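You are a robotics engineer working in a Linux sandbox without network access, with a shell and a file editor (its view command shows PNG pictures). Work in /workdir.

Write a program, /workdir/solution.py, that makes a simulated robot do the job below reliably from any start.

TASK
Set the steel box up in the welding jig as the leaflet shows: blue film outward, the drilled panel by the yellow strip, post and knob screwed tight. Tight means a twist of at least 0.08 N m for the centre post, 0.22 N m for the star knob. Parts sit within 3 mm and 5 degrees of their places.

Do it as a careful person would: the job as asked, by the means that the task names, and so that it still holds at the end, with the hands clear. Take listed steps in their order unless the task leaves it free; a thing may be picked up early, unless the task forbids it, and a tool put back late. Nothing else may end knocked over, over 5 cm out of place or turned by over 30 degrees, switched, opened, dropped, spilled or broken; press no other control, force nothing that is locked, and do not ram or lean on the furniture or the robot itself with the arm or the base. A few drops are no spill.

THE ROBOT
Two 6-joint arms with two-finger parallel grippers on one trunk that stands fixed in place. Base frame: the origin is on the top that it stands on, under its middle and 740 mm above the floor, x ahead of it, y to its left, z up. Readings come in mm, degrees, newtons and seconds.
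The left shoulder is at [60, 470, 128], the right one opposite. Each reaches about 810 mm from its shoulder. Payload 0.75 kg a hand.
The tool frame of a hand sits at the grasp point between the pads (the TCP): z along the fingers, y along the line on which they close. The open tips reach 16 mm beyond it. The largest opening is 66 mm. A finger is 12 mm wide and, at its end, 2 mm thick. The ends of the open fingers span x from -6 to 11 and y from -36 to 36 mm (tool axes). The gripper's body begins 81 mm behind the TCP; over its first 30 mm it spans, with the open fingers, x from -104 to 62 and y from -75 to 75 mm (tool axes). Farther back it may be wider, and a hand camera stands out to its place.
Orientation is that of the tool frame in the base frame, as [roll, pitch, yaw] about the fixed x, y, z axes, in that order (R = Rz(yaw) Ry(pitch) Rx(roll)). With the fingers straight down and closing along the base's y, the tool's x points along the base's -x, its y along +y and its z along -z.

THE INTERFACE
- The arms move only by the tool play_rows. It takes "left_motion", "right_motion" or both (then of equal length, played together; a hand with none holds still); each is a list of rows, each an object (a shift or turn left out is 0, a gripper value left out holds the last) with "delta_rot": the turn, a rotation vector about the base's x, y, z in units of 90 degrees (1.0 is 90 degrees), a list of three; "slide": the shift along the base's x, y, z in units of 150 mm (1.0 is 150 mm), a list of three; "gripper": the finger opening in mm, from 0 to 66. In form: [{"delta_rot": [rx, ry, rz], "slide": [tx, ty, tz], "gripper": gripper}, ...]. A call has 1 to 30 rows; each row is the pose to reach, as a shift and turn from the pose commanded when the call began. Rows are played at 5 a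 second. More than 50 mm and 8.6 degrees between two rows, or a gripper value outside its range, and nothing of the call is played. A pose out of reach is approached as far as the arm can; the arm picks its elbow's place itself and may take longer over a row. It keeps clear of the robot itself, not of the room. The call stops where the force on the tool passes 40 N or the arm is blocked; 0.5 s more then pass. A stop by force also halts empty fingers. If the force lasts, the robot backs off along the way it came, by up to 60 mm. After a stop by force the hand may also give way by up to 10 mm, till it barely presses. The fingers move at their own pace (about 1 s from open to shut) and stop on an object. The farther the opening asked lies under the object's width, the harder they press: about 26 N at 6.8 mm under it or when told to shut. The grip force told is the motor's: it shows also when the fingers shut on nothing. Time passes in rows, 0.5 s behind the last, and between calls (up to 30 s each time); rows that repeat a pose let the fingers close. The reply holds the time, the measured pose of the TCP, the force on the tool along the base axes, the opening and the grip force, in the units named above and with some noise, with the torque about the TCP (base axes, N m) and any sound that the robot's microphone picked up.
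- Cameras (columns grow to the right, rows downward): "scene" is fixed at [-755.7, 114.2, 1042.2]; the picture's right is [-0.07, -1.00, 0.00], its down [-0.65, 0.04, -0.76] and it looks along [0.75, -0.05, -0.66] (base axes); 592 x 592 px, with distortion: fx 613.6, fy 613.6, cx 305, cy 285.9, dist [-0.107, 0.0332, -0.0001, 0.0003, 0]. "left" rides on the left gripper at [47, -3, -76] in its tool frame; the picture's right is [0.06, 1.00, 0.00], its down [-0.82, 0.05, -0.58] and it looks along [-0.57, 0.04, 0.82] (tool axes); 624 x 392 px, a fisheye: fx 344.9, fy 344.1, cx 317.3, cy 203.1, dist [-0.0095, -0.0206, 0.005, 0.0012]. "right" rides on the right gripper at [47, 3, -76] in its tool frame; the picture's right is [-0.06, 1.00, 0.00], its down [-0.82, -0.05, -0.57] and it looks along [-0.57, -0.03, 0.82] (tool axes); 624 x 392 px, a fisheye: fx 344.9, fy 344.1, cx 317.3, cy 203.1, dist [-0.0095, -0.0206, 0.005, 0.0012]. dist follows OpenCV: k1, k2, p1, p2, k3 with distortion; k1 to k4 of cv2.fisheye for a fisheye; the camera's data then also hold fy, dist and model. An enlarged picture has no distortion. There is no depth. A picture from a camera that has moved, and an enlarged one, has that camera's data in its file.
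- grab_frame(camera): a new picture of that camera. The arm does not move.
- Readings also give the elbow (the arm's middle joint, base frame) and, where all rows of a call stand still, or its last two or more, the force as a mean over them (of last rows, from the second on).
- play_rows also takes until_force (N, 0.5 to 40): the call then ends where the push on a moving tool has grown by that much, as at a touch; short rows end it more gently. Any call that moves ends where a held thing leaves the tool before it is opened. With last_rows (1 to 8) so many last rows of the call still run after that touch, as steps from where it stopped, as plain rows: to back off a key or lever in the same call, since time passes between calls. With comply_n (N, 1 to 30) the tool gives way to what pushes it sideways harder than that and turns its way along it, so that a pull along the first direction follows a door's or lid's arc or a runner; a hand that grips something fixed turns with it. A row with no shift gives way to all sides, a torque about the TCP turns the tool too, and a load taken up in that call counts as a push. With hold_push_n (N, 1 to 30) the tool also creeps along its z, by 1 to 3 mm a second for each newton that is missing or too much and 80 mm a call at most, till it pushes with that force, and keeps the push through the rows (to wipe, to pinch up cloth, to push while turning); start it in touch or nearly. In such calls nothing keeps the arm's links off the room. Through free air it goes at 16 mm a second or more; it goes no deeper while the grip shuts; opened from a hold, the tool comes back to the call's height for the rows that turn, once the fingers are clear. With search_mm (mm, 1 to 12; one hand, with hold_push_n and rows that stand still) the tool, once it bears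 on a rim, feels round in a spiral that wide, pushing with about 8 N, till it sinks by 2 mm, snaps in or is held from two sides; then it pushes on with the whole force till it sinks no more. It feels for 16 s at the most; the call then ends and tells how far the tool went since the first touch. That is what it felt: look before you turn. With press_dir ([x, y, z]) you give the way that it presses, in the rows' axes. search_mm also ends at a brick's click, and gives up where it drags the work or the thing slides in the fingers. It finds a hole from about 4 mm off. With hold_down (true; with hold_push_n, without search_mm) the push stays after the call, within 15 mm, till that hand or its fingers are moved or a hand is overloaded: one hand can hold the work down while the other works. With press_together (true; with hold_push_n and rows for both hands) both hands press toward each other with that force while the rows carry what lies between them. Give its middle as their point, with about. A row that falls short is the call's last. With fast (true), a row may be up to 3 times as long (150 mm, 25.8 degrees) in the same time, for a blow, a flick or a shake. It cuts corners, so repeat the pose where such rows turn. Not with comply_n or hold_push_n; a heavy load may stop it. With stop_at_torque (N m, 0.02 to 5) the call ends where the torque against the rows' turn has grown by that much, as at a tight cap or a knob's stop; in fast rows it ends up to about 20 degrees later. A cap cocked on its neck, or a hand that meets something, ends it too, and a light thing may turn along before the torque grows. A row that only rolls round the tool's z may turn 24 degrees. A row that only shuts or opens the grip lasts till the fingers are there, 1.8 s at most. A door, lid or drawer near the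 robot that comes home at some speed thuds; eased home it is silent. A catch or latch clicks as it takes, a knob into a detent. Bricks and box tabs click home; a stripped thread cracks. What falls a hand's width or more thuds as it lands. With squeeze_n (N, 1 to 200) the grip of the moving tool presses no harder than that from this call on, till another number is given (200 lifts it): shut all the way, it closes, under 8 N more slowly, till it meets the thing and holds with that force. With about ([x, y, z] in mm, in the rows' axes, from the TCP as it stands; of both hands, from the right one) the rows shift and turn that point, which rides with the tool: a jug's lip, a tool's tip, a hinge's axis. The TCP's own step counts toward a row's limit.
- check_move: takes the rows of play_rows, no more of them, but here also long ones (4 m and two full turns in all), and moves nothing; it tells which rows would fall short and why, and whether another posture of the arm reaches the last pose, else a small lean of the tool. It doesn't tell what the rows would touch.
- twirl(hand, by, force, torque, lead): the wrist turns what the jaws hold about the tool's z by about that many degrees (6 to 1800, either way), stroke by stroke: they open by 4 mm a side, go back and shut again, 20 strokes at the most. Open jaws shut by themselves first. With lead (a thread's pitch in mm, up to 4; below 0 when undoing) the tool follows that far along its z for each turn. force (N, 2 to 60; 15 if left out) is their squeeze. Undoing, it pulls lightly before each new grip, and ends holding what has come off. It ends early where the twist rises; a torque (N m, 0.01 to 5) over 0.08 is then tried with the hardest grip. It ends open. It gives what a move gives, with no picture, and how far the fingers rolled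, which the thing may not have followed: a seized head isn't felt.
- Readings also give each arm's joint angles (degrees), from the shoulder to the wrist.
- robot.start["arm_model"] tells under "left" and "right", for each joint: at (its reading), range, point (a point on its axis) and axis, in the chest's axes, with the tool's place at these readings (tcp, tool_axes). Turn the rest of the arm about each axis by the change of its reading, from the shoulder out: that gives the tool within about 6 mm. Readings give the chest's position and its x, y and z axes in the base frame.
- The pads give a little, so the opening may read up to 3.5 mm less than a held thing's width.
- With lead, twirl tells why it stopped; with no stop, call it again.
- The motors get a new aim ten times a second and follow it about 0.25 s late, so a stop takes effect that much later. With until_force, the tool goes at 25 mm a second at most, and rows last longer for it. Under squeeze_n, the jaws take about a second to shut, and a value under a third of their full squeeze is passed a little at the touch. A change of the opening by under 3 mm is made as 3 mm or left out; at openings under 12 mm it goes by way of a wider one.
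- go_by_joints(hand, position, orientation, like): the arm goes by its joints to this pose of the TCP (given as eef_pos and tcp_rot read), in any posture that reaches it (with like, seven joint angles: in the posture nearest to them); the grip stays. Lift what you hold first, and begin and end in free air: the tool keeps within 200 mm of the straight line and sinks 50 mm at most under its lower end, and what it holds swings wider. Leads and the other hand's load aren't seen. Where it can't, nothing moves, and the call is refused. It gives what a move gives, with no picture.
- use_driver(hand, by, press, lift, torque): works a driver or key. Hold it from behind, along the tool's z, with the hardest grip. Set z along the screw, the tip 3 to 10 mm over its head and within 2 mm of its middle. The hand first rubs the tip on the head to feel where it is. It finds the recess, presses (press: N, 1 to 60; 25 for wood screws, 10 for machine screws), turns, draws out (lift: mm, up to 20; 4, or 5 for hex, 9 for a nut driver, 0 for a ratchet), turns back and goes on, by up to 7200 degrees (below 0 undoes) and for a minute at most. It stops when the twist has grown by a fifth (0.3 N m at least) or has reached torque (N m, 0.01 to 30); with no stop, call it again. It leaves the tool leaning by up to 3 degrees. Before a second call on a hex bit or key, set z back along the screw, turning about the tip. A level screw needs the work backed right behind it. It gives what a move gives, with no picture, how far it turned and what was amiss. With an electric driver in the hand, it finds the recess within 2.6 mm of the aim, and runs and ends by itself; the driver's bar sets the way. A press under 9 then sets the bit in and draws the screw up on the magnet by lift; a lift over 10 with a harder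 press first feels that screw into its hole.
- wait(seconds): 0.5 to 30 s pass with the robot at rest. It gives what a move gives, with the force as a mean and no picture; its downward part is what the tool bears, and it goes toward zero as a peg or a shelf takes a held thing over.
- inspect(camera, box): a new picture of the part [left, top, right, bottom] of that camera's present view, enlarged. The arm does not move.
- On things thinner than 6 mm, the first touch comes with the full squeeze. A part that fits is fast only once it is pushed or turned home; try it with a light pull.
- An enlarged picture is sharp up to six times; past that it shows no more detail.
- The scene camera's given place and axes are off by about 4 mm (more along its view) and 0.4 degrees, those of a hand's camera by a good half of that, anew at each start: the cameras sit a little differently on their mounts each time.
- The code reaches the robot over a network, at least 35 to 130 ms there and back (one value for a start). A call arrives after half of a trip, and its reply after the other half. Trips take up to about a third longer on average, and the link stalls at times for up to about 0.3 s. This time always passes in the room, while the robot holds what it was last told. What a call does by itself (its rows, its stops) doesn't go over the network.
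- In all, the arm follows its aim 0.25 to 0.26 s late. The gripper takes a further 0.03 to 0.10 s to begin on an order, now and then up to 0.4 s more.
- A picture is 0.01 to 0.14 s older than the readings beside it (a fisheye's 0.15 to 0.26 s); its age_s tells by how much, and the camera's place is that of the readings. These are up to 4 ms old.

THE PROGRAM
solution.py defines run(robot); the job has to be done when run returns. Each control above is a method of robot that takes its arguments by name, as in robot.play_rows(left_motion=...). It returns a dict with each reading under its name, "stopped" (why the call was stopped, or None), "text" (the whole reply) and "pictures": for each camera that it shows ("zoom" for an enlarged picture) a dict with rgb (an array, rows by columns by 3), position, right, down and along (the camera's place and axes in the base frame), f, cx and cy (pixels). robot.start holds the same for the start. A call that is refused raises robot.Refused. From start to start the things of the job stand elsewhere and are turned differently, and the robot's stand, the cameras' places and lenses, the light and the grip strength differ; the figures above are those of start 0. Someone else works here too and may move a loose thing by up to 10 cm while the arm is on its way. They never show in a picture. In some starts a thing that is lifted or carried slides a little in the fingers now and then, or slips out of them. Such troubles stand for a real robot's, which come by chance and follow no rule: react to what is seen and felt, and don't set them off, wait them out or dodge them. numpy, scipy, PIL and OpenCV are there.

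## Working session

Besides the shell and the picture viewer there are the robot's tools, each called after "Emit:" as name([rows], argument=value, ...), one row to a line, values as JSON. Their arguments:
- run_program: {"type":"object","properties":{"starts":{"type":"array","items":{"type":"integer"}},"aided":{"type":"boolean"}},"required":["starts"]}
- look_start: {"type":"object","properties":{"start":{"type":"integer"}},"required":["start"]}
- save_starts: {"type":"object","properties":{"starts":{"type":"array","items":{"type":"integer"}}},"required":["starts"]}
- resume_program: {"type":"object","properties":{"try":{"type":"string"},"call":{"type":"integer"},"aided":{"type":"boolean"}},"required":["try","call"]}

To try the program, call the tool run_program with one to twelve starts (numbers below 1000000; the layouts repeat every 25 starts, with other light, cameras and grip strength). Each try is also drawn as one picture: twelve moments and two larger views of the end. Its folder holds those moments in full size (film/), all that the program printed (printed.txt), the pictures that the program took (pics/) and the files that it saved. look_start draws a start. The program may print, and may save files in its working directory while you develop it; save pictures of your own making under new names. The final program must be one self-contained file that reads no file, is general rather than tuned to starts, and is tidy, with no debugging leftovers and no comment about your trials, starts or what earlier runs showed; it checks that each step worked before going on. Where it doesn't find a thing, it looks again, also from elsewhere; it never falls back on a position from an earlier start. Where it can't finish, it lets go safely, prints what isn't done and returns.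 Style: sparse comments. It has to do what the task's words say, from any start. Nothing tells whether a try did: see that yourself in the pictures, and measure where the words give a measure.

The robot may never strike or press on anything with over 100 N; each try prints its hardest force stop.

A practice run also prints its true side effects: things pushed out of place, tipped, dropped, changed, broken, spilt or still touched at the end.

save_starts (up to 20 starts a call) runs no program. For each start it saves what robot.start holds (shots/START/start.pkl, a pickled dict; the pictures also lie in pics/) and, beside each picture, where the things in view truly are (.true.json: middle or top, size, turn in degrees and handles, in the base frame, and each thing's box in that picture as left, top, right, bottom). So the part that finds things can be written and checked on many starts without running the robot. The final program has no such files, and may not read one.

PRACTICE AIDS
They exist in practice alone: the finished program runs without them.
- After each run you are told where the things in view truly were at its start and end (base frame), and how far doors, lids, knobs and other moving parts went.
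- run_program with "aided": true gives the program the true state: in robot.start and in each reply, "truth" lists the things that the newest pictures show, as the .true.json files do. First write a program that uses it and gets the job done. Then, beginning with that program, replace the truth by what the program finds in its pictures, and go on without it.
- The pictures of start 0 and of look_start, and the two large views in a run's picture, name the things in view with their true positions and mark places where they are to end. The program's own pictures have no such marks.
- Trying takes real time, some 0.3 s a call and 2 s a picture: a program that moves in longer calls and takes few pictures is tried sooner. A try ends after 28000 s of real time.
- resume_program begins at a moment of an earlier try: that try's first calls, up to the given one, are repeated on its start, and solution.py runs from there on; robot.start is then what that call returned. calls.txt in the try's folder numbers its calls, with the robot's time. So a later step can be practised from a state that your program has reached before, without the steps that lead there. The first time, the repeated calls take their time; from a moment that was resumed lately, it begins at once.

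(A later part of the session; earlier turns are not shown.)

```bash
cd /workdir; cat src/k_eyes.py; cat code_drop.txt
```

```text
def aimed(point, distance, R, given):
    """The tool's pose with these axes at which a point shows clear of the fingers."""
    sight = R @ rot(Y * -15) @ Z
    return pose(point - distance * sight - R @ given[:3, 3], R)


class Scout:
    """Moves the arm about and keeps the knowledge of the table up to date."""

    HIGH = 305.0
    TOUR = ((5, 400), (0, 600), (-22, 600), (-45, 470), (-72, 580), (-68, 380), (-95, 520), (-92, 270))

    def __init__(self, robot, side, world=None):
        self.robot = robot
        self.arm = Arm(robot, side)
        self.world = world or World(self.arm.shoulder)
        self.held, self.G = None, None

    def balls(self, opening=None):
        """The hand with its load; on the way nothing may pass between the fingers either."""
        balls = np.vstack([hand_points(max(self.arm.opening, opening or 0)), BETWEEN])
        if self.held:
            balls = np.vstack([balls, with_radius(apply(inv(self.G), self.held.skin), 0)])
        return balls

    def go(self, T, grip=None, beyond=()):
        """Go to a pose by a free way; False if there is none, or the robot would not go on beyond it."""
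        arm = self.arm
        way = route(arm, self.world.obstacles(self.held), arm.q, arm.joints(T), self.balls(grip))
        say('no way' if way is None else 'go %d' % len(way))  #dev
        if way is None or not arm.allows(way + [arm.joints(U) for U in beyond]):
            return False
        arm.sweep(way, grip)
        return True

    def screens(self, *skip):
        if self.held:
            self.held.T = self.arm.T @ inv(self.G)
        return self.world.screens(*skip)

    def stand_aside(self):
        """Take the hand up and turn the arm to point straight ahead, out of the other one's way."""
        arm = self.arm
        if abs(arm.q[0]) > 20:
            w = (arm.read[:3, 3] - arm.shoulder) * (1, 1, 0)
            q = backward(shifted(arm.read, unit(w) * min(0, 380 - norm(w)) + Z * (330 - arm.read[2, 3])), arm.shoulder)
            arm.sweep([q, q * (0, 1, 1, 1, 1, 0)])

    def park(self):
        if not self.go(pose(self.arm.afield(0, 330) + Z * self.HIGH, downward(0))):
            self.stand_aside()

    def overhead(self, point, yaw, tilt=0.0, toward=0.0):
        """The pose above everything from which a point of the table shows; None where the arm cannot take it."""
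        arm = self.arm
        R = downward(yaw, tilt, toward)
        T = aimed(point, 0, R, arm.lens.given)
        sight = R @ rot(Y * -15) @ Z
        T = shifted(T, sight * (self.HIGH - T[2, 3]) / sight[2])
        if arm.slack(arm.model.joints(T, 0)) > 3 and self.world.obstacles().around(T, self.balls()) > 20:
            return T
        return None

    def view_from_above(self, point, turn=0):
        bearing, mirror = heading(point - self.arm.shoulder), self.arm.mirror
        for tilt in (0, 10, 20, 30, 40):
            for side in (0, -30, -60, 180) if tilt else (0,):
                T = self.overhead(point, bearing + turn + side % -180 * mirror, tilt, bearing + side * mirror)
                if T is not None and self.go(T, 66):
                    return [self.arm.look()]
        return []

    def tour(self, turn=0):
        views = []
        for bearing, distance in self.TOUR:
            views += self.view_from_above(self.arm.afield(bearing, distance), turn)
        return views

    def fit_stack(self, view, base, start, sigma, reaches):
        """Fit the jig or the rack, together with the parts in it."""
        return refine([view], self.world.group(base), start, sigma, reaches, self.screens(*self.world.stack(base)))

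    def get_bearings(self):
        """Find the jig, calibrate the hand by it, and look for everything else on the table."""
        arm, jig = self.arm, self.world.jig
        arm.fix_aim()
        arm.sweep([arm.joints(raised(arm.T, self.HIGH, arm.shoulder))], 66)
        self.scene = View(self.robot.grab_frame(camera="scene")["pictures"]["scene"])
        seen = find_jig(self.scene, jig.shape)
        arm.look()
        jig.T = levelled(self.seek_jig() if seen is None else seen, FEET)
        views = self.calibrate()
        for view in self.tour():
            self.learn(view, 24)
            views.append(view)
        for view in views:
            view.tool = arm.model.tool(view.q, 0)
            view.T = view.tool @ arm.model.camera(view.given)
        self.world.trunk.T = np.eye(4) if seen is None else jig.T @ inv(seen)
        self.scene.T = self.world.trunk.T @ self.scene.T
        self.take_stock(views)

    def seek_jig(self):
        for turn, bearing in itertools.product((0, 70), (-45, -15, -75)):
            for view in self.view_from_above(self.arm.afield(bearing, 300), turn):
                T = find_jig(view, self.world.jig.shape)
                if T is not None:
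                    return T
        raise Trouble("the jig is not to be found")

    def calibrate(self):
        """Learn from sights of the jig and of the fingertips how the hand and its camera truly stand."""
        arm, jig = self.arm, self.world.jig
        arm.fix_aim()
        arm.look()
        arm.model.origin = jig.T
        out, views = heading(jig.centre - arm.shoulder), []
        for yaw, tilt, toward in ((0, 0, 0), (80, 0, 0), (160, 15, 0), (90, 20, 90), (0, 20, -60),
                                  (-80, 15, 0), (-160, 0, 0), (-90, 20, -90), (0, 20, 0)):
            tilts = [rz(toward) @ X * tilt + X * more for more in (0, 10, 20, 30, 40, 50)]
            poses = (self.overhead(jig.T[:3, 3], out + yaw, norm(t), out + heading(t)) for t in tilts)
            if not any(T is not None and self.go(T, 66) for T in poses):
                continue
            if not arm.model.mount.any():
                arm.grip(35)
                close = arm.look(apply(arm.T, Z * TIPS), 40)
                tips = find_fingertips(close, arm.opening)
                arm.model.mount -= deviation(tips.T, close.tool)[:3] * (tips.share > 0.8)
                arm.grip(66)
            views.append(arm.look())
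            self.learn(views[-1], 70 if len(arm.model.sights) < 3 else 24)
        if not arm.model.ready:
            raise Trouble("the hand's camera does not show the jig and the fingers well enough")
        arm.warmth = float(np.median([view.table_warmth() for view in views]))
        for view in views:
            view.warmth = arm.warmth
        return views

    def learn(self, view, reach):
        """Fit the jig to a picture in which it may lie so many pixels off, and correct the arm's model by it."""
        w, jig, tries = self.world, self.world.jig, []
        for yaw in np.arange(-(reach // 20), reach // 20 + 1) * 2.0:
            T = turned(jig.T, rz(yaw))
            score, start, end = best_shift(view, w.group(jig), T, reach, self.screens(*w.stack(jig)), 2.7)
            tries.append((score, swing(view, T, start, end)))
        fit = best(self.fit_stack(view, jig, T, LOOSE, (6, 6, 4, 3, 2)) for T in likeliest(tries, 2))
        say('learn', round(fit.share, 2), fit.count)  #dev
        if fit.share > 0.66 and fit.count > 150:
            self.arm.model.learn(view.q, 0, view, fit)
            w.rebase(self.arm.model.jig())

    def take_stock(self, views):
        """Find in these pictures whatever has no known place."""
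        w = self.world
        if w.leaflet.T is None:
            w.leaflet.T = levelled(find_leaflet(views, w.leaflet.shape, w.jig.centre).T)
        if w.rack.T is None:
            w.rack.T = find_rack(views, w)
        panels = [p for p in w.panels if p.T is None]
        if panels and w.rack.T is not None:
            strayed = [p for p in panels if p.last is not None]
            if strayed:
                self.follow_rack(clearest(views, w.rack, w.rack.T, [], 3))
            sort_panels(views, panels, w)
            for panel in strayed:
                T = find_fallen(views, panel, w)
                if T is None:
                    continue
                off = 99 * Z if panel.T is None else apply(inv(panel.T) @ T, panel.middle) - panel.middle
                panel.fallen = abs(T[2, 1]) > 0.15 or (np.abs(off) > (15, 5, 12)).any()
                panel.T, panel.base = (T, None) if panel.fallen else (panel.T @ pose(X * off[0]), w.rack)
        for group in ([w.board], w.blocks, [w.post], [w.ring], [w.cover], [w.washer], [w.knob]):
            if group == [w.post] and w.post.T is None and w.board.T is not None:
                w.post.T = find_on_peg(views, w.post, w)
            if group == [w.post] and w.post.T is None and w.post.last is not None:
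                w.post.T = find_on_jig(views, w.post, w)
            lost = [t for t in group if t.T is None]
            if lost:
                for thing, T in zip(lost, find_things(views, lost[0], w, len(lost))):
                    thing.T = T
                    say('found', thing)  #dev
        w.ground += [t.centre[:2] for t in w.known()]

    def views_round(self, point):
        return [view for turn in (0, 80, -80) for view in self.view_from_above(point * (1, 1, 0), turn)]

    def seek(self, part):
        """Look for a part round its last place, then everywhere."""
        if part.last is not None:
            self.take_stock(self.views_round(part.last[:3, 3]))
        for turn in (0, 70):
            if part.T is None:
                self.take_stock(self.tour(turn) + self.view_from_above(self.world.jig.centre, turn))
                part.not_at = []
        if part.T is None:
            raise Trouble("the %s is not to be found" % part.name)

    def look_closely(self, part, turn):
        """Review a part from as near as the arm and its neighbours allow."""
        arm, bearing = self.arm, heading(part.centre - self.arm.shoulder)
        for side, distance, tilt, yaw in itertools.product((0, -45, 45), (160, 220), (0, 15, 30, 45), (turn, 0)):
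            T = aimed(part.centre, distance, downward(bearing + side + yaw, tilt, bearing + side), arm.lens.given)
            hidden = screened(apply(part.T, part.skin), apply(T, arm.lens.given[:3, 3]), self.screens(part), -1).mean()
            if ((hidden < 0.3 or part.base) and arm.slack(arm.model.joints(T, 0)) > 2
                    and self.world.obstacles().around(T, self.balls(66)) > 20 and self.go(T, 66)):
                self.review(arm.look(), part)
                return

    def follow_rack(self, views, reach=110, yaws=range(-30, 31, 3)):
        """Find the rack again near its last place; False if it does not show there."""
        w = self.world
        others = self.screens(*w.stack(w.rack))
        fit = best(self.fit_stack(view, w.rack, T, (5, 5, 1, 0.2, 0.2, 3), (8, 6, 4, 3, 2)) for view in views
                   for T in [w.rack.T] + likeliest(search(view, w.group(w.rack), w.rack.T, reach, yaws, others), 2))
        say('rack', round(fit.share, 2), fit.count, deviation(fit.T, w.rack.T))  #dev
        if fit.share > 0.55:
            w.move(w.rack, fit.T)
        return fit.share > 0.55

    def review(self, view, part):
        """Bring a part and its neighbours up to date from a close picture; False if the part is not there."""
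        w = self.world
        if part.fallen:
            self.follow_rack([view], 10, (0,))
        elif part.base is w.rack and not self.follow_rack([view], 10, (0,)):
            self.follow_rack(self.views_round(w.rack.centre))
            return False
        gone = []
        for thing in [part] + w.known(part, w.trunk, w.jig, w.rack):
            others = self.screens(thing)
            visible = shown(view, thing, thing.T, others)[1]
            beside = norm(thing.centre - part.centre) <= thing.radius + 150
            if thing is not part and (thing.base or not beside or visible < 0.3):
                continue
            if thing.fallen:
                fit = polish(view, thing, thing.T, others, (4, 4, 1, 1, 1, 2))
            elif thing in w.panels:
                fit = polish_standing(view, thing, others)
            else:
                levels = w.levels(thing.centre, thing)
                if thing in w.parts and abs(thing.askew(thing.T)) > 3:
                    fit = polish_propped(view, thing, thing.T, others, levels)
                else:
                    shift = to_ground(view, thing, thing.T, levels)
                    fit = polish(view, thing, shifted(thing.T, shift * (norm(shift) < 6)), others)
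                    fit = grounded(view, thing, fit, levels, others)
                if thing is part and (fit.share < 0.85 or part in (w.ring, w.washer, w.knob)):
                    fresh = fit_anew(view, part, levels, others)
                    fit = fresh if fresh.score > fit.score + 0.08 * fit.count else fit
            say('review', thing, round(fit.share, 2), fit.count, deviation(fit.T, thing.T))  #dev
            least = 0.46 if thing in (w.post, w.knob) else 0.62
            if fit.share > least and (thing is part or gap(fit.T, thing.T)[0] < 20):
                thing.T = fit.T if thing in w.parts else levelled(fit.T, fit.T[2, 3])
            elif thing is part or thing is not w.leaflet and fit.share < 0.25 and visible > 0.45:
                gone.append(thing)
        for thing in gone:
            thing.not_at.append(thing.centre)
            w.lose(thing)
        if gone and part not in w.panels:
            self.take_stock([view])
        return part not in gone

    def anchor(self, view):
        """Refit the jig to a picture, which takes up what the arm's model misses in this posture."""
        jig, start = self.world.jig, self.arm.model.jig()
        fit = self.fit_stack(view, jig, start, (0.7, 0.7, 0.7, 0.1, 0.1, 0.2), (5, 4, 3, 2))
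        say('anchor', round(fit.share, 2), fit.count, deviation(fit.T, start))  #dev
        if fit.share > 0.6 and fit.count > 80 and gap(fit.T, start)[0] < 3.5:
            self.world.move(jig, fit.T)

    def from_afar(self, part):
        """An enlarged picture of the jig from the fixed camera, if it shows enough of it and of a part."""
        jig = self.world.jig
        c = self.scene.project(jig.centre + Z * 45)
        half = 150 * self.scene.f[0] / norm(jig.centre - self.scene.T[:3, 3])
        c = np.clip(c, half, vec(self.scene.w, self.scene.h) - half - 1)
        box = [int(v) for v in (*(c - half), *(c + half))]
        view = View(self.robot.inspect(camera="scene", box=box)["pictures"]["zoom"])
        view.T = self.world.trunk.T @ view.T
        view.screens = [(make_hand(self.arm.opening), self.arm.T)]
        fit = self.fit_stack(view, jig, jig.T, (3, 3, 3, 0.2, 0.2, 0.2), (8, 6, 4, 3, 2))
        view.T = jig.T @ inv(fit.T) @ view.T
        keep(view, 'afar')  #dev
        say('afar', round(fit.share, 2), fit.count, deviation(fit.T, jig.T))  #dev
        return [view] if fit.share > 0.5 and len(outline(view, part.shape, part.T, self.screens(part))[0]) > 20 else []

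    def fit_in_hand(self, views, least=0.55):
        """Measure how the part sits in the fingers; False if it does not show there."""
        part, tool = self.held, self.arm.T
        others = self.screens(part)

        def fitted(reaches, sliding, turning, x=0, z=0, turn=0, roll=0):
            T = tool @ pose((x, 0, z + 8), rot(Y * turn + X * roll)) @ pose(Z * -8) @ inv(self.G)
            return refine(views, part.shape, T, (sliding, 0.6, sliding, 1.5, turning, 1.5), reaches, others, tool)

        def worth(fit):
            """The farther the part would have slid and turned, the better it has to match."""
            off = deviation(fit.T @ self.G, tool)
            return fit.score - fit.count * (0.012 * norm(off[:3]) + 0.02 * abs(off[4]))

        near, far = (5, 4, 3, 2), (16, 11, 7, 4, 3, 2)
        rolls = (0, -0.8, 0.8, -1.6, 1.6) if part is self.world.post else (0,)
        fit = best(fitted(near, 0.2, 0.25, roll=roll) for roll in rolls)
        if len(views) > 1:
            slid = fitted(near, 3, 4)
            fit = slid if worth(slid) > worth(fit) + 0.03 * slid.count else fit
        # A panel shows the hand's camera little more than its edge, too little to tell a slide by.
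        edge_on = part in self.world.panels and len(views) == 1
        for tries in (itertools.product((near, far), (3,), (0.25, 4)),
                      itertools.product((far,), (3,), (4,), (0, -4, 4), (0, 5), (0, -7, 7, -18, 18))):
            if fit.share < 0.88 and not edge_on:
                slid = max((fitted(*t) for t in tries), key=worth)
                fit = slid if worth(slid) > worth(fit) + 0.1 * slid.count and slid.count > 0.9 * fit.count else fit
        say('in hand', part.name, round(fit.share, 2), fit.count, deviation(fit.T @ self.G, tool))  #dev
        shows = fit.share > min(least, part.shows)
        if shows:
            self.G = inv(fit.T) @ tool
        return shows
def fix(p):
    seat = Seat(jig, [panel_pose(s) for s in ((1,3) if p in w.short else (2,) if p is w.drilled else (0,))], (23,))
    for k in range(4):
        try:
            if not self.held:
                if p.T is None: self.seek(p)
                say('  FOUND', p, p.fallen, apply(inv(w.rack.T), p.centre), loud=True)
                if not p.fallen: return True
            self.convey(p, seat)
        except Trouble as m:
            say('  TROUBLE', m, loud=True); self.misses += 1; self.recover()
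            if 'not to be found' in str(m): return
for p in w.panels:
    if p.T is None and not fix(p): return
rng = np.random.default_rng(SEED); TAG[0] = 'panel'
for trial in range(TRIALS):
    p = rng.choice([q for q in w.panels if q.base is w.rack])
    seat = Seat(jig, [panel_pose(s) for s in ((1,3) if p in w.short else (2,) if p is w.drilled else (0,))], (23,))
    self.planner.shunned = []
    self.take(p, lambda: [seat])
    d = unit((jig.centre - p.centre) * (1, 1, 0)) * rng.uniform(0, 1) + Z * rng.uniform(0.4, 1) + vec(*rng.normal(0, 0.15, 2), 0)
    T = arm.aim; n = rng.integers(1, 3)
    rows = arm.rows([shifted(T, unit(d) * s) for s in (15, 45, 85, 110, 110)])
    for r in rows[n:]: r['gripper'] = 12.0
    arm.note(self.robot.play_rows(left_motion=rows)); arm.guess_aim()
    p.T = arm.T @ inv(self.G); w.lose(p); self.held, arm.load = None, 0.0
    self.recover(); say('DROPPED', trial, p.name, loud=True)
    if not fix(p): return
```

```bash
cd /workdir; cp -r src backups/18pre; grep -v "creep\|go 1\|go 2" runs/064_start151/say.txt | head -150 | cut -c1-170
```

```text
613 v0 plan short panel(483,465,44.2 t0 y141) cost 1.1 width 2 opening 18 lean 0  [-0.9 29.2 83.2 0.5 66.1 37.6]
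617 v1 rack 0.71 538 [-0.4 -0.6 0.0 -0.1 -0.1 0.1]
617 v1 review short panel(483,464,44.1 t0 y141) 0.82 63 [0.2 -0.0 -0.0 0.0 0.0 0.0]
617 v1 review peg board(631,425,4.7 t0 y40) 0.98 56 [-0.6 -0.3 -0.1 0.0 -0.1 0.3]
627 v1 at grip [-1.5 0.1 0.7 -0.1 -0.2 0.2]
628 v1 gripped 1.30 [-0.2 -0.0 0.7 -0.1 -0.5 -0.0]
630 v1 lifted [-0.5 0.3 -0.5 0.1 0.2 -0.1] 1.30
631 v1 recover 12.40 False
633 v1 DROPPED 0 short panel
   TRUTH short side panel [465.0 443.0 42.0] y-38 t24
   TRUTH short side panel [460.0 429.0 45.0] y-38 t4
644 v4 rack 0.86 736 [0.5 -0.0 -0.1 -0.1 -0.7 -0.1]
644 v4 fallen short panel 0.76 329 [456.9 440.5 41.0] [-0.6 -0.7 -0.4]
680 v13 rack 0.72 676 [-0.4 0.3 0.0 0.1 -0.4 0.3]
680 v13 fallen short panel 0.86 291 [456.7 439.5 47.1] [-0.6 -0.7 -0.4]
680 v13   FOUND short panel(457,440,47.1 t25 y141) True [-57.7 4.8 49.2]
680 v13 plan short panel(457,440,47.1 t25 y141) cost 4.7 width 2 opening 28 lean 25  [-15.9 11.3 111.0 30.7 50.1 4.9]
696 v14 rack 0.58 431 [0.4 -0.7 -1.8 0.2 -0.4 0.3]
696 v14 review short panel(457,440,47.1 t25 y141) 0.91 126 [-4.6 1.3 0.2 1.0 0.5 0.2]
696 v14 review peg board(631,425,4.6 t0 y41) 0.97 85 [2.3 0.1 -0.4 0.1 -0.1 0.0]
696 v14 review star knob(531,363,14.7 t56 y-48) 0.85 118 [-1.3 -1.5 2.3 0.2 -0.9 -0.7]
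702 v14 at grip [0.4 0.7 -0.5 -0.0 0.2 -0.1]
704 v14 gripped 4.00 [0.8 0.8 -0.2 0.2 0.2 -0.3]
705 v14 REPLY stopped in row 5 (left hand): the held thing left the tool; the commanded pose is now the measured one stopped in row 5 (left hand): the held thing left the
705 v14   TROUBLE the short panel does not come free
708 v14 recover 14.00 False
   TRUTH short side panel [464.0 446.0 42.0] y-38 t25
   TRUTH short side panel [460.0 431.0 45.0] y-38 t4
   TRUTH panel rack [501.0 489.0 14.0] y-128 t0
723 v17 rack 0.88 725 [3.4 6.2 -0.5 -0.0 -0.2 0.2]
723 v17 fallen short panel 0.74 319 [455.6 444.9 43.2] [-0.6 -0.7 -0.4]
757 v26 rack 0.73 672 [-1.6 -0.4 1.4 0.1 0.1 0.3]
757 v26 fallen short panel 0.77 382 [451.1 429.2 52.6] [-0.6 -0.8 0.0]
757 v26   FOUND short panel(451,429,52.6 t1 y142) True [-70.9 -1.2 56.4]
757 v26 plan short panel(451,429,52.6 t1 y142) cost 0.9 width 2 opening 28 lean 1  [-5.6 24.2 88.9 -0.5 66.2 32.7]
772 v27 rack 0.71 463 [-0.5 0.0 0.6 -0.1 0.5 -0.1]
772 v27 review short panel(451,429,52.6 t1 y142) 0.86 68 [-2.2 0.5 -0.3 -0.0 0.0 0.1]
772 v27 review star knob(528,363,14.7 t56 y-49) 0.78 141 [1.3 0.4 -0.4 0.2 -1.2 -0.8]
772 v27 plan short panel(453,427,52.4 t1 y142) cost 4.3 width 2 opening 28 lean 1  [-2.0 17.5 96.8 -0.5 65.0 36.1]
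774 v28 rack 0.62 409 [0.0 -0.2 0.3 -0.1 0.1 0.1]
774 v28 review short panel(453,427,52.4 t1 y142) 0.73 83 [-2.9 -0.8 0.1 -0.6 0.2 0.2]
774 v28 review star knob(530,362,14.7 t56 y-50) 0.75 124 [0.1 0.1 -0.1 0.1 0.2 0.1]
781 v28 at grip [0.2 0.7 0.0 0.4 -0.9 -0.5]
782 v28 gripped 0.00 [0.0 0.7 -0.2 0.4 -0.9 -0.5]
786 v28 lifted [-0.3 -0.1 -1.9 0.1 0.1 -0.1] 0.00
787 v29 rack 0.59 434 [-0.2 -0.2 -2.1 -0.1 0.6 -0.2]
798 v30 rack 0.60 284 [0.2 -0.1 0.6 -0.2 0.0 0.2]
807 v30 at gate 18 0 0 [0.4 -0.2 0.1 -0.2 -0.3 0.1]
   HELD short side panel [465.0 447.0 42.0] y-38 t25
811 v31 rack 0.58 248 [0.0 -0.1 1.0 -0.2 0.0 -0.1]
811 v31 landed 0.40 [-0.2 -1.0 -0.6 0.3 -1.0 0.4]
827 v34 rack 0.84 790 [1.1 1.2 -0.5 0.2 -0.5 -0.2]
827 v34 fallen short panel 0.92 264 [453.9 432.1 45.1] [0.6 0.8 0.1]
827 v34   FOUND short panel(454,432,45.1 t8 y-38) True [-68.5 -3.0 47.9]
827 v34 plan short panel(454,432,45.1 t8 y-38) cost 4.5 width 2 opening 28 lean 8  [-6.0 17.8 105.2 9.2 51.3 26.6]
840 v35 rack 0.64 453 [-1.6 -0.9 1.3 -0.1 -0.5 0.2]
840 v35 review short panel(454,432,45.1 t8 y-38) 0.61 54 [0.8 -0.2 -0.6 0.1 0.4 0.4]
840 v35 review peg board(632,426,4.2 t0 y41) 0.88 72 [0.8 -1.3 0.6 0.1 0.1 -0.9]
840 v35 review star knob(530,362,14.8 t56 y-50) 0.86 118 [-0.4 -0.1 0.1 0.0 0.7 0.4]
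852 v38 rack 0.82 696 [2.2 0.7 -2.2 0.3 -0.1 -0.2]
852 v38 fallen short panel 0.66 355 [457.1 446.7 43.5] [-0.5 -0.7 -0.5]
885 v47 rack 0.75 686 [-1.0 -0.4 1.0 0.0 -0.1 0.3]
885 v47 fallen short panel 0.90 304 [456.5 443.5 46.1] [-0.6 -0.7 -0.4]
885 v47 plan short panel(456,443,46.1 t27 y142) cost 4.6 width 2 opening 28 lean 8  [-9.4 20.4 95.7 9.7 59.2 -155.8]
902 v48 rack 0.78 480 [-0.0 0.2 0.8 0.1 -0.1 -0.5]
902 v48 review short panel(456,443,46.1 t27 y142) 0.75 72 [-2.4 0.2 -0.1 0.9 0.8 0.4]
902 v48 plan short panel(458,443,46.2 t26 y142) cost 5.3 width 2 opening 28 lean 7  [-5.0 13.7 104.2 8.2 56.5 -151.0]
906 v49 rack 0.78 218 [0.3 -0.2 -0.7 -0.0 0.3 0.1]
906 v49 review short panel(458,443,46.2 t26 y142) 0.76 47 [0.4 0.1 0.2 -0.1 0.3 0.2]
909 v49 at grip [0.7 -0.1 0.8 -0.6 -0.2 0.2]
915 v49 gripped 4.60 [1.6 0.5 1.9 -0.4 -0.2 0.2]
919 v49 lifted [2.0 0.2 1.4 0.1 -0.0 -0.1] 1.30
   TRUTH short side panel [453.0 433.0 29.0] y-44 t90
   HELD short side panel [489.0 470.0 131.0] y-38 t2
   TRUTH panel rack [501.0 491.0 14.0] y-128 t0
920 v50 rack 0.43 129 [0.8 1.6 0.6 0.1 0.0 -0.4]
   HELD short side panel [490.0 470.0 57.0] y-38 t3
931 v51 rack 0.47 149 [0.6 0.9 0.4 0.0 0.2 -0.5]
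938 v51 at gate 18 0 0 [0.4 -0.1 0.5 -0.1 -0.4 0.1]
   HELD short side panel [491.0 470.0 45.0] y-38 t0
942 v52 rack 0.47 148 [0.5 1.0 -0.1 -0.0 0.4 -0.5]
942 v52 landed 5.80 [0.0 -2.6 5.7 0.1 -0.4 0.6]
   TRUTH short side panel [491.0 469.0 45.0] y-38 t0
962 v55 rack 0.63 470 [46.4 1.2 -3.6 -0.1 0.3 -0.2]
962 v55 fallen short panel 0.98 329 [483.4 467.6 44.6] [-0.6 -0.8 0.0]
962 v55   FOUND short panel(483,468,44.6 t0 y142) True [-68.4 -5.1 49.9]
962 v55 plan short panel(483,468,44.6 t0 y142) cost 3.7 width 2 opening 28 lean 0  [-2.9 34.2 75.3 0.3 68.9 -144.5]
974 v56 rack 0.48 287 [0.4 0.1 3.4 0.2 0.2 -0.2]
974 v56 review short panel(483,468,44.6 t0 y142) 0.84 102 [-0.6 -1.7 -0.6 -0.8 0.1 0.2]
974 v56 plan short panel(485,468,44.0 t0 y142) cost 7.2 width 2 opening 28 lean 34  [14.3 41.3 69.8 -19.8 95.3 55.2]
984 v57 rack 0.44 191 [0.5 -0.7 1.5 -0.1 -0.0 0.2]
984 v57 review short panel(485,468,44.0 t0 y142) 0.78 87 [0.4 1.9 0.3 0.6 0.0 0.1]
984 v57 review peg board(634,426,4.8 t0 y40) 0.93 64 [-0.8 1.0 0.7 -0.1 -0.0 0.8]
984 v57 review star knob(529,362,14.8 t56 y-49) 0.70 113 [2.0 -0.1 0.0 -0.4 -3.2 -2.2]
984 v57 plan short panel(483,467,44.3 t0 y142) cost 1.0 width 2 opening 28 lean 0  [0.1 28.4 84.4 0.4 65.5 -141.8]
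990 v58 rack 0.47 331 [0.3 -0.5 3.4 -0.0 0.2 -0.3]
990 v58 review short panel(483,467,44.3 t0 y142) 0.56 42 [-0.0 0.0 0.0 -0.0 0.1 0.9]
1004 v61 rack 0.64 466 [0.1 0.2 -0.4 -0.1 0.1 -0.1]
1004 v61 fallen short panel 0.96 329 [483.8 467.5 44.7] [0.6 0.8 -0.0]
1004 v61 plan short panel(484,468,44.7 t0 y-38) cost 3.7 width 2 opening 28 lean 0  [4.0 23.4 91.9 0.2 63.2 -137.6]
1017 v62 rack 0.47 169 [0.1 -1.1 3.9 0.0 0.1 -0.2]
1017 v62 review short panel(484,468,44.7 t0 y-38) 0.88 38 [1.3 0.3 -0.4 0.0 -0.1 0.1]
1017 v62 plan short panel(485,467,44.4 t1 y-38) cost 4.4 width 2 opening 28 lean 0  [-3.3 36.7 75.9 0.1 65.7 -144.9]
1019 v63 rack 0.51 249 [0.1 -0.0 3.6 0.2 0.2 -0.1]
1019 v63 review short panel(485,467,44.4 t1 y-38) 0.76 127 [-1.5 0.4 -0.6 0.4 0.5 -0.1]
1019 v63 review star knob(530,361,14.7 t56 y-53) 0.86 59 [-1.0 0.2 -0.5 -0.2 0.1 0.1]
1026 v63 at grip [-0.1 -0.1 -0.2 -0.0 0.2 0.2]
1027 v63 gripped 1.30 [0.8 0.2 0.3 0.1 -0.2 0.1]
1030 v63 lifted [1.4 -0.4 3.3 -0.0 -0.4 -0.0] 1.30
   HELD short side panel [514.0 508.0 134.0] y142 t1
1036 v64 rack 0.41 254 [-0.0 -0.9 2.3 0.1 0.1 0.2]
   HELD short side panel [513.0 510.0 62.0] y142 t1
1046 v65 rack 0.40 158 [-0.1 -0.2 3.2 0.0 0.1 0.8]
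1055 v65 at gate 18 0 0 [0.5 -0.2 -0.4 0.3 -0.2 -0.3]
   HELD short side panel [514.0 510.0 45.0] y142 t1
1065 v66 rack 0.44 152 [-0.2 -1.2 3.3 -0.1 -0.0 0.4]
1065 v66 landed 3.30 [-0.3 -0.9 3.3 0.4 -0.0 0.4]
1070 v66 DONE
```

```bash
cd /workdir; cat src/h_find.py | sed -n '/^def find_rack/,$p'
```

```text
def find_rack(views, world):
    """The rack, by the blue panels that stand in it."""
    others = world.screens(world.rack, *world.panels)
    row = make_rack()
    for x in RACK_SLOTS:
        row.boxes.append((vec(x - 1, -50, 10), vec(x + 1, 50, 80)))
        for side in (1, -1):
            for z, face in ((80, Z), (72.5, X * side)):
                row.line((x + side, -42, z), (x + side, 42, z), face)
    patches, fits = [], []
    for view in views:
        found = [P for area, P in blobs(view, "blue", 50, 500, others)
                 if area < 40000 and norm(P.mean(0) - world.shoulder) < 700]
        groups = [np.vstack([Q for Q in found if norm(Q.mean(0) - P.mean(0)) < 170]) for P in found]
        patches += [(view, max(groups, key=len))] if groups else []
    for view, P in sorted(patches, key=lambda p: -len(p[1]))[:3]:
        for _, T in search(view, row, pose(P.mean(0) * (1, 1, 0)), 50, range(0, 180, 4), others)[:2]:
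            fits += [refine([view], row, T @ pose(X * step), (8, 8, 0.1, 0.02, 0.02, 4), (4, 3, 2), others)
                     for step in (-46, 0, 46)]
    return levelled(best(fits).T) if best(fits).share > 0.5 else None


def find_fallen(views, panel, world):
    """The pose of a panel that may have come down anyhow, on the rack or near its last place; or None."""
    others, fits = world.screens(panel, world.rack), []

    def fitted(T):
        return refine(near, panel.shape, T, (10, 10, 10, 8, 8, 8), (8, 6, 4, 3, 2), others, T @ pose(panel.middle))

    for place in (world.rack.T @ pose(R=rz(90)), levelled(panel.last)):
        near, tries = clearest(views, panel, place, [], 3), []
        for view, tilt, flip in itertools.product(near[:2], range(-90, 90, 15), (0, 180)):
            T = panel.lying(place[:3, :3] @ rz(flip) @ rot(X * tilt), place[:3, 3], 28 if abs(tilt) > 50 else 18)
            tries += search(view, panel.shape, T, 80, range(-44, 45, 4), others, apply(T, panel.middle))[:2]
        fit = best(fitted(T) for _, T in tries if max(coloured(v, panel, T, others, "cool") for v in near) > 0.6)
        for _ in range(2 * (fit.share > 0.5)):
            fit = best(fitted(fit.T @ pose((x, 0, z))) for x in (0, -7, 7) for z in (0, -5, 5))
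        fits.append(fit)
        if fit.share > 0.85 and fit.count > 300:
            break
    fit = best(fits)
    say('fallen', panel.name, fit.share, fit.count, apply(fit.T, panel.middle), fit.T[:3, 1])  #dev
    return fit.T if fit.share > 0.76 and fit.count > 200 else None


def sort_panels(views, panels, world):
    """Which panel stands in which slot of the rack, and which way its film faces."""
    slots = [world.rack.T @ slot for slot in world.free_slots()]
    scores = np.zeros((len(slots), len(panels), 2))
    for i, slot in enumerate(slots):
        others = world.screens(*panels) + [(world.short[0].shape, T) for T in slots if T is not slot]
        for view in clearest(views, world.plain, slot, others, 5):
            for j, k in np.ndindex(len(panels), 2):
                T = slot @ pose(R=rz(180 * k))
                fit = refine([view], panels[j].shape, T, (2, 2, 1, 0.3, 0.3, 0.5), (3, 2), others)
                facing = unit(view.T[:3, 3] - T[:3, 3]) @ T[:3, 1]
                scores[i, j, k] += max(fit.score, -100) + 600 * facing * (coloured(view, panels[j], T, others) - 0.2)
    for i, j in zip(*linear_sum_assignment(-scores.max(2))):
        if scores[i, j].max() > 100:
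            panels[j].T, panels[j].base = slots[i] @ pose(R=rz(180 * scores[i, j].argmax())), world.rack
```

```bash
cd /workdir; cat src/l_hands.py
```

```text
class Handler(Scout):
    """Takes parts and sets them down."""

    PROBES = ((0, 0), (0, 0), (0, 0.9), (0, -0.9), (1.2, 0), (-1.2, 0))

    def __init__(self, robot, side, world=None):
        super().__init__(robot, side, world)
        self.planner = Planner(self.arm, self.world)
        self.width, self.clear, self.misses, self.bound_for = 0.0, 0.0, 0, None

    @property
    def tip(self):
        """The foot of the held part in the tool's frame."""
        return inv(self.G)[:3, 3]

    def approach(self, part, seats):
        """Stand off a part, with a plan to take it for the first of these seats that it can be brought to."""
        arm, planner = self.arm, self.planner
        turns, looks = [0, 70], 0
        for _ in range(24):
            if part.T is None:
                self.seek(part)
            plan = next(filter(None, (planner.choose(part, seat) for seat in seats())), None)
            if plan is None and turns:
                self.look_closely(part, turns.pop(0))
                continue
            if plan is None:
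                self.world.lose(part)
                raise OutOfReach("the %s cannot be taken where it lies" % part.name)
            T = part.T @ plan.G
            say('plan', part, 'cost %.1f width %d opening %d lean %d' % (plan.cost, plan.grip.width, plan.opening, lean(T)), 'BOLD %.1f' % plan.grip.cost if plan.seat.manner is BOLD else '', arm.joints(T))  #dev
            if not self.go(planner.standoff(T), plan.opening, [T]):
                planner.shun(T)
                continue
            if self.review(arm.look(), part) and (gap(part.T @ plan.G, T) < vec(8 + looks, 5 + 2 * looks)).all():
                around = self.world.surroundings(part)
                cost, opening = planner.taking(part, part.T @ plan.G, plan.grip.width, around, plan.seat.manner)
                if cost < math.inf:
                    return plan._replace(opening=opening)
            looks += 1
            if looks > 6:
                break
        raise Trouble("the %s is not where it was seen" % part.name)

    def close_in(self, part, G, opening):
        """Bring the open fingers round a part."""
        arm, T = self.arm, part.T @ G
        arm.fix_aim()
        arm.line(backed(T, 24), grip=opening)
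        arm.settle(backed(T, 22), Z * TIPS, (0.8, 0.8, 1.5, 1, 1, 1))
        free = all(arm.creep(backed(T, back), Z * TIPS, (0.5, 0.5, 0.5, 0.8, 0.8, 1)) for back in (10, 0))
        if free and arm.q[2] < 32 and part.radius < 30:
            # The outstretched arm strays by more than a small part allows.
            fit = polish(arm.look(), part, part.T, self.screens(part), (3, 3, 2, 0.3, 0.3, 3))
            say('between', fit.share, fit.count, deviation(fit.T @ G, T))  #dev
            part.T = fit.T if fit.share > 0.7 else part.T
            T = part.T @ G
        if free:
            arm.settle(T, Z * TIPS, (0.8, 0.8, 0.8, 1.2, 1.2, 1.2), 5)
        say('at grip', arm.miss(T, Z * TIPS))  #dev
        if norm(arm.miss(T, Z * TIPS)[:3]) > (4.5 if free else 2.5):
            raise Trouble("the fingers met something on their way to the %s" % part.name)

    def take(self, part, seats):
        arm = self.arm
        _, self.bound_for, grip, G, opening = self.approach(part, seats)
        self.planner.shun(part.T @ G, 1.5)
        self.close_in(part, G, opening)
        T = part.T @ G
        part.T, G = T @ inv(grip.G), grip.G
        lift = self.planner.lift(part)
        self.width = arm.grip(0)
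        say('gripped', self.width, arm.miss(T, Z * TIPS))  #dev
        if not grip.width - 4.5 < self.width < grip.width + grip.play:
            arm.grip(opening)
            raise Trouble("the %s was missed" % part.name)
        self.planner.shunned.pop()
        self.held, self.width, part.base = part, max(grip.width, self.width), None
        slid = inv(part.T @ G) @ arm.T
        self.G = G @ pose(slid[:3, 3] * (1, 0, 1), rot(rotvec(slid[:3, :3]) * Y))
        arm.load = part.mass
        T = arm.T
        self.clear = T[2, 3] + lift
        if not arm.line(shifted(T, Z * lift), 7):
            raise Trouble("the %s does not come free" % part.name)
        self.width = max(grip.width, arm.opening)
        say('lifted', arm.miss(shifted(T, Z * lift), Z * TIPS), arm.opening)  #dev

    def destination(self, seats):
        """The first of these seats that the held part can be brought to, and the number of its pose."""
        obstacles = self.world.obstacles(self.held)
        for seat in seats:
            cost, k = self.planner.placing(self.held, self.G, self.width, seat, obstacles)
            if cost < math.inf:
                return seat, k
        raise Trouble("the %s cannot be set down as it is held" % self.held.name)

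    def sight(self, seat):
        """Measure where the seat is and how the part sits in the fingers."""
        views = [self.arm.look()]
        if seat.base is self.world.rack:
            self.follow_rack(views, 12, (-3, 0, 3))
            return
        if seat.base:
            self.anchor(views[0])
        afar = self.from_afar(self.held) if self.held in self.world.panels else []
        if afar and self.fit_in_hand(views + afar):
            return
        if not self.fit_in_hand(views, FAINT if self.misses else 0.55) and seat.base:
            raise Trouble("the %s does not show in the fingers" % self.held.name)

    def lower(self, at, end):
        """Go down in short strokes to a height, or till the part bears on something; the height that was reached."""
        arm, tip = self.arm, self.tip
        height = -arm.miss(at(0), tip)[2]
        for _ in range(8):
            step = (height - end) / max(1, math.ceil((height - end) / 10))
            free = arm.creep(at(height - step), tip, (0.45, 0.45, 0.8, 0.5, 0.5, 25 / self.held.radius))
            height = -arm.miss(at(0), tip)[2]
            if not free or height < end + 2:
                break
        return height

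    def enter(self, seat, k, gate):
        """Thread the held part through a gate, feeling about for it if it catches."""
        arm, part = self.arm, self.held
        within = (0.4, 0.4, 1.2, 0.8, 0.8, min(0.8, 25 / part.radius))
        for aside in self.PROBES:
            def at(rise):
                return seat.over(k, rise, aside) @ self.G

            if gap(arm.T, at(gate + 3))[0] > 8:
                arm.line(at(gate + 5), 9)
            arm.settle(at(gate + 3), self.tip, within)
            self.sight(seat)
            arm.settle(at(gate + 3), self.tip, within)
            say('at gate', gate, aside, arm.miss(at(gate + 3), self.tip))  #dev
            height = self.lower(at, max(gate - 6, -1))
            if height < max(gate - 3, 1.5):
                return at, height
            arm.line(shifted(arm.T, Z * 6))
        raise Trouble("the %s does not go in" % part.name)

    def insert(self, seat, k):
        """Bring the held part into a seat."""
        arm, part = self.arm, self.held

        def at(rise, aside=0.0):
            return seat.over(k, rise, (0, aside)) @ self.G

        if not self.go(at(seat.hover, seat.bulge), beyond=[at(0)]):
            self.planner.shun(at(0))
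            raise Trouble("there is no way to the place of the %s" % part.name)
        self.clear = arm.T[2, 3]
        arm.fix_aim()
        self.sight(seat)
        if seat.bulge:
            arm.settle(at(74, seat.bulge), self.tip, (0.8, 0.8, 2, 1, 1, 1))
            arm.line(at(seat.gates[0] + 5, seat.bulge), 7)
        way, height = at, seat.hover
        for gate in seat.gates:
            way, height = self.enter(seat, k, gate)
        if height > 30 or not seat.gates:
            arm.line(way(9), 9)
            height = 9.0
        if height > 0.5:
            height = self.lower(way, -1 if seat.base else -3)
        if seat.base:
            if part not in (self.world.ring, self.world.washer):
                self.sight(seat)
            say('landed', round(height, 1), deviation(arm.T @ inv(self.G), seat.goal(k)))  #dev
            self.check_landing(seat, k)

    def check_landing(self, seat, k):
        """Make sure that the held part has gone home. If not, its tilt may tell which way to shift the next try."""
        part, landed = self.held, self.arm.T @ inv(self.G)
        far, turn = gap(landed, seat.goal(k))
        turn = turn if part.period >= 180 else angle(landed[:3, 2], Z)
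        home, trim = far < 3.5 and turn < 3.5, 0 * Z
        if seat.base is self.world.rack:
            home = far < 12
        elif part in self.world.panels:
            # An end that lies too far out rides high on a corner foot of the jig, or slips askew past it.
            off, rise = deviation(landed, seat.goal(k)), landed[2, 0] * part.skin[:, 0].max()
            askew = abs(off[0]) > 2 and abs(off[5]) > 1.1
            home = far < 6 and off[2] + abs(rise) < 6 and not askew
            trim = -np.clip(off[0] if askew else rise / 3, -1.1, 1.1) * seat.goal(k)[:3, 0]
        elif part is self.world.cover:
            # The higher lip rides on a panel.
            home = home and turn < 2.3
            trim = -1.3 * unit(landed[:3, 2] * (1, 1, 0))
        seat.trim = 0 * Z if home else 0.6 * seat.trim + trim
        if not home:
            raise Trouble("the %s does not go home" % part.name)

    def release(self):
        arm, part = self.arm, self.held
        part.T = arm.T @ inv(self.G)
        arm.grip(min(66, self.width + 10))
        self.held, arm.load = None, 0.0
        T = part.T @ self.G
        arm.line(backed(T, 20), 7)
        arm.line(self.planner.standoff(T))

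    def recover(self):
        """After a mishap, get the hand clear and find out what became of the part in it."""
        arm, part = self.arm, self.held
        if part and arm.grip(0) < self.width / 2.5:
            part.T = arm.T @ inv(self.G)
            self.world.lose(part)
            self.held, arm.load = None, 0.0
            arm.grip(min(66, self.width + 10))
        say('recover', arm.opening, bool(self.held))  #dev
        with contextlib.suppress(Trouble):
            if not self.held and arm.T[2, 3] < 170:
                arm.line(backed(arm.T, 20), 7)
            arm.line(raised(arm.T, self.clear if self.held else min(arm.T[2, 3] + 30, 200), arm.shoulder), 7)
        arm.fix_aim()
        if self.held:
            self.fit_in_hand([arm.look()])

    def withdraw(self):
        """Put down whatever is still held, and take the hand up and clear."""
        arm = self.arm
        with contextlib.suppress(Trouble):
            if self.held:
                self.insert(*self.destination(self.planner.stopovers(self.held)))
                self.release()
        with contextlib.suppress(Trouble):
            if self.held:
                arm.line(shifted(arm.T, -Z * self.held.lowest(arm.T @ inv(self.G))), 5, until_force=8)
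        arm.grip(66 if arm.T[2, 3] > 160 else max(arm.opening, self.width + 10))
        with contextlib.suppress(Trouble):
            arm.line(raised(arm.T, 260, arm.shoulder))
```

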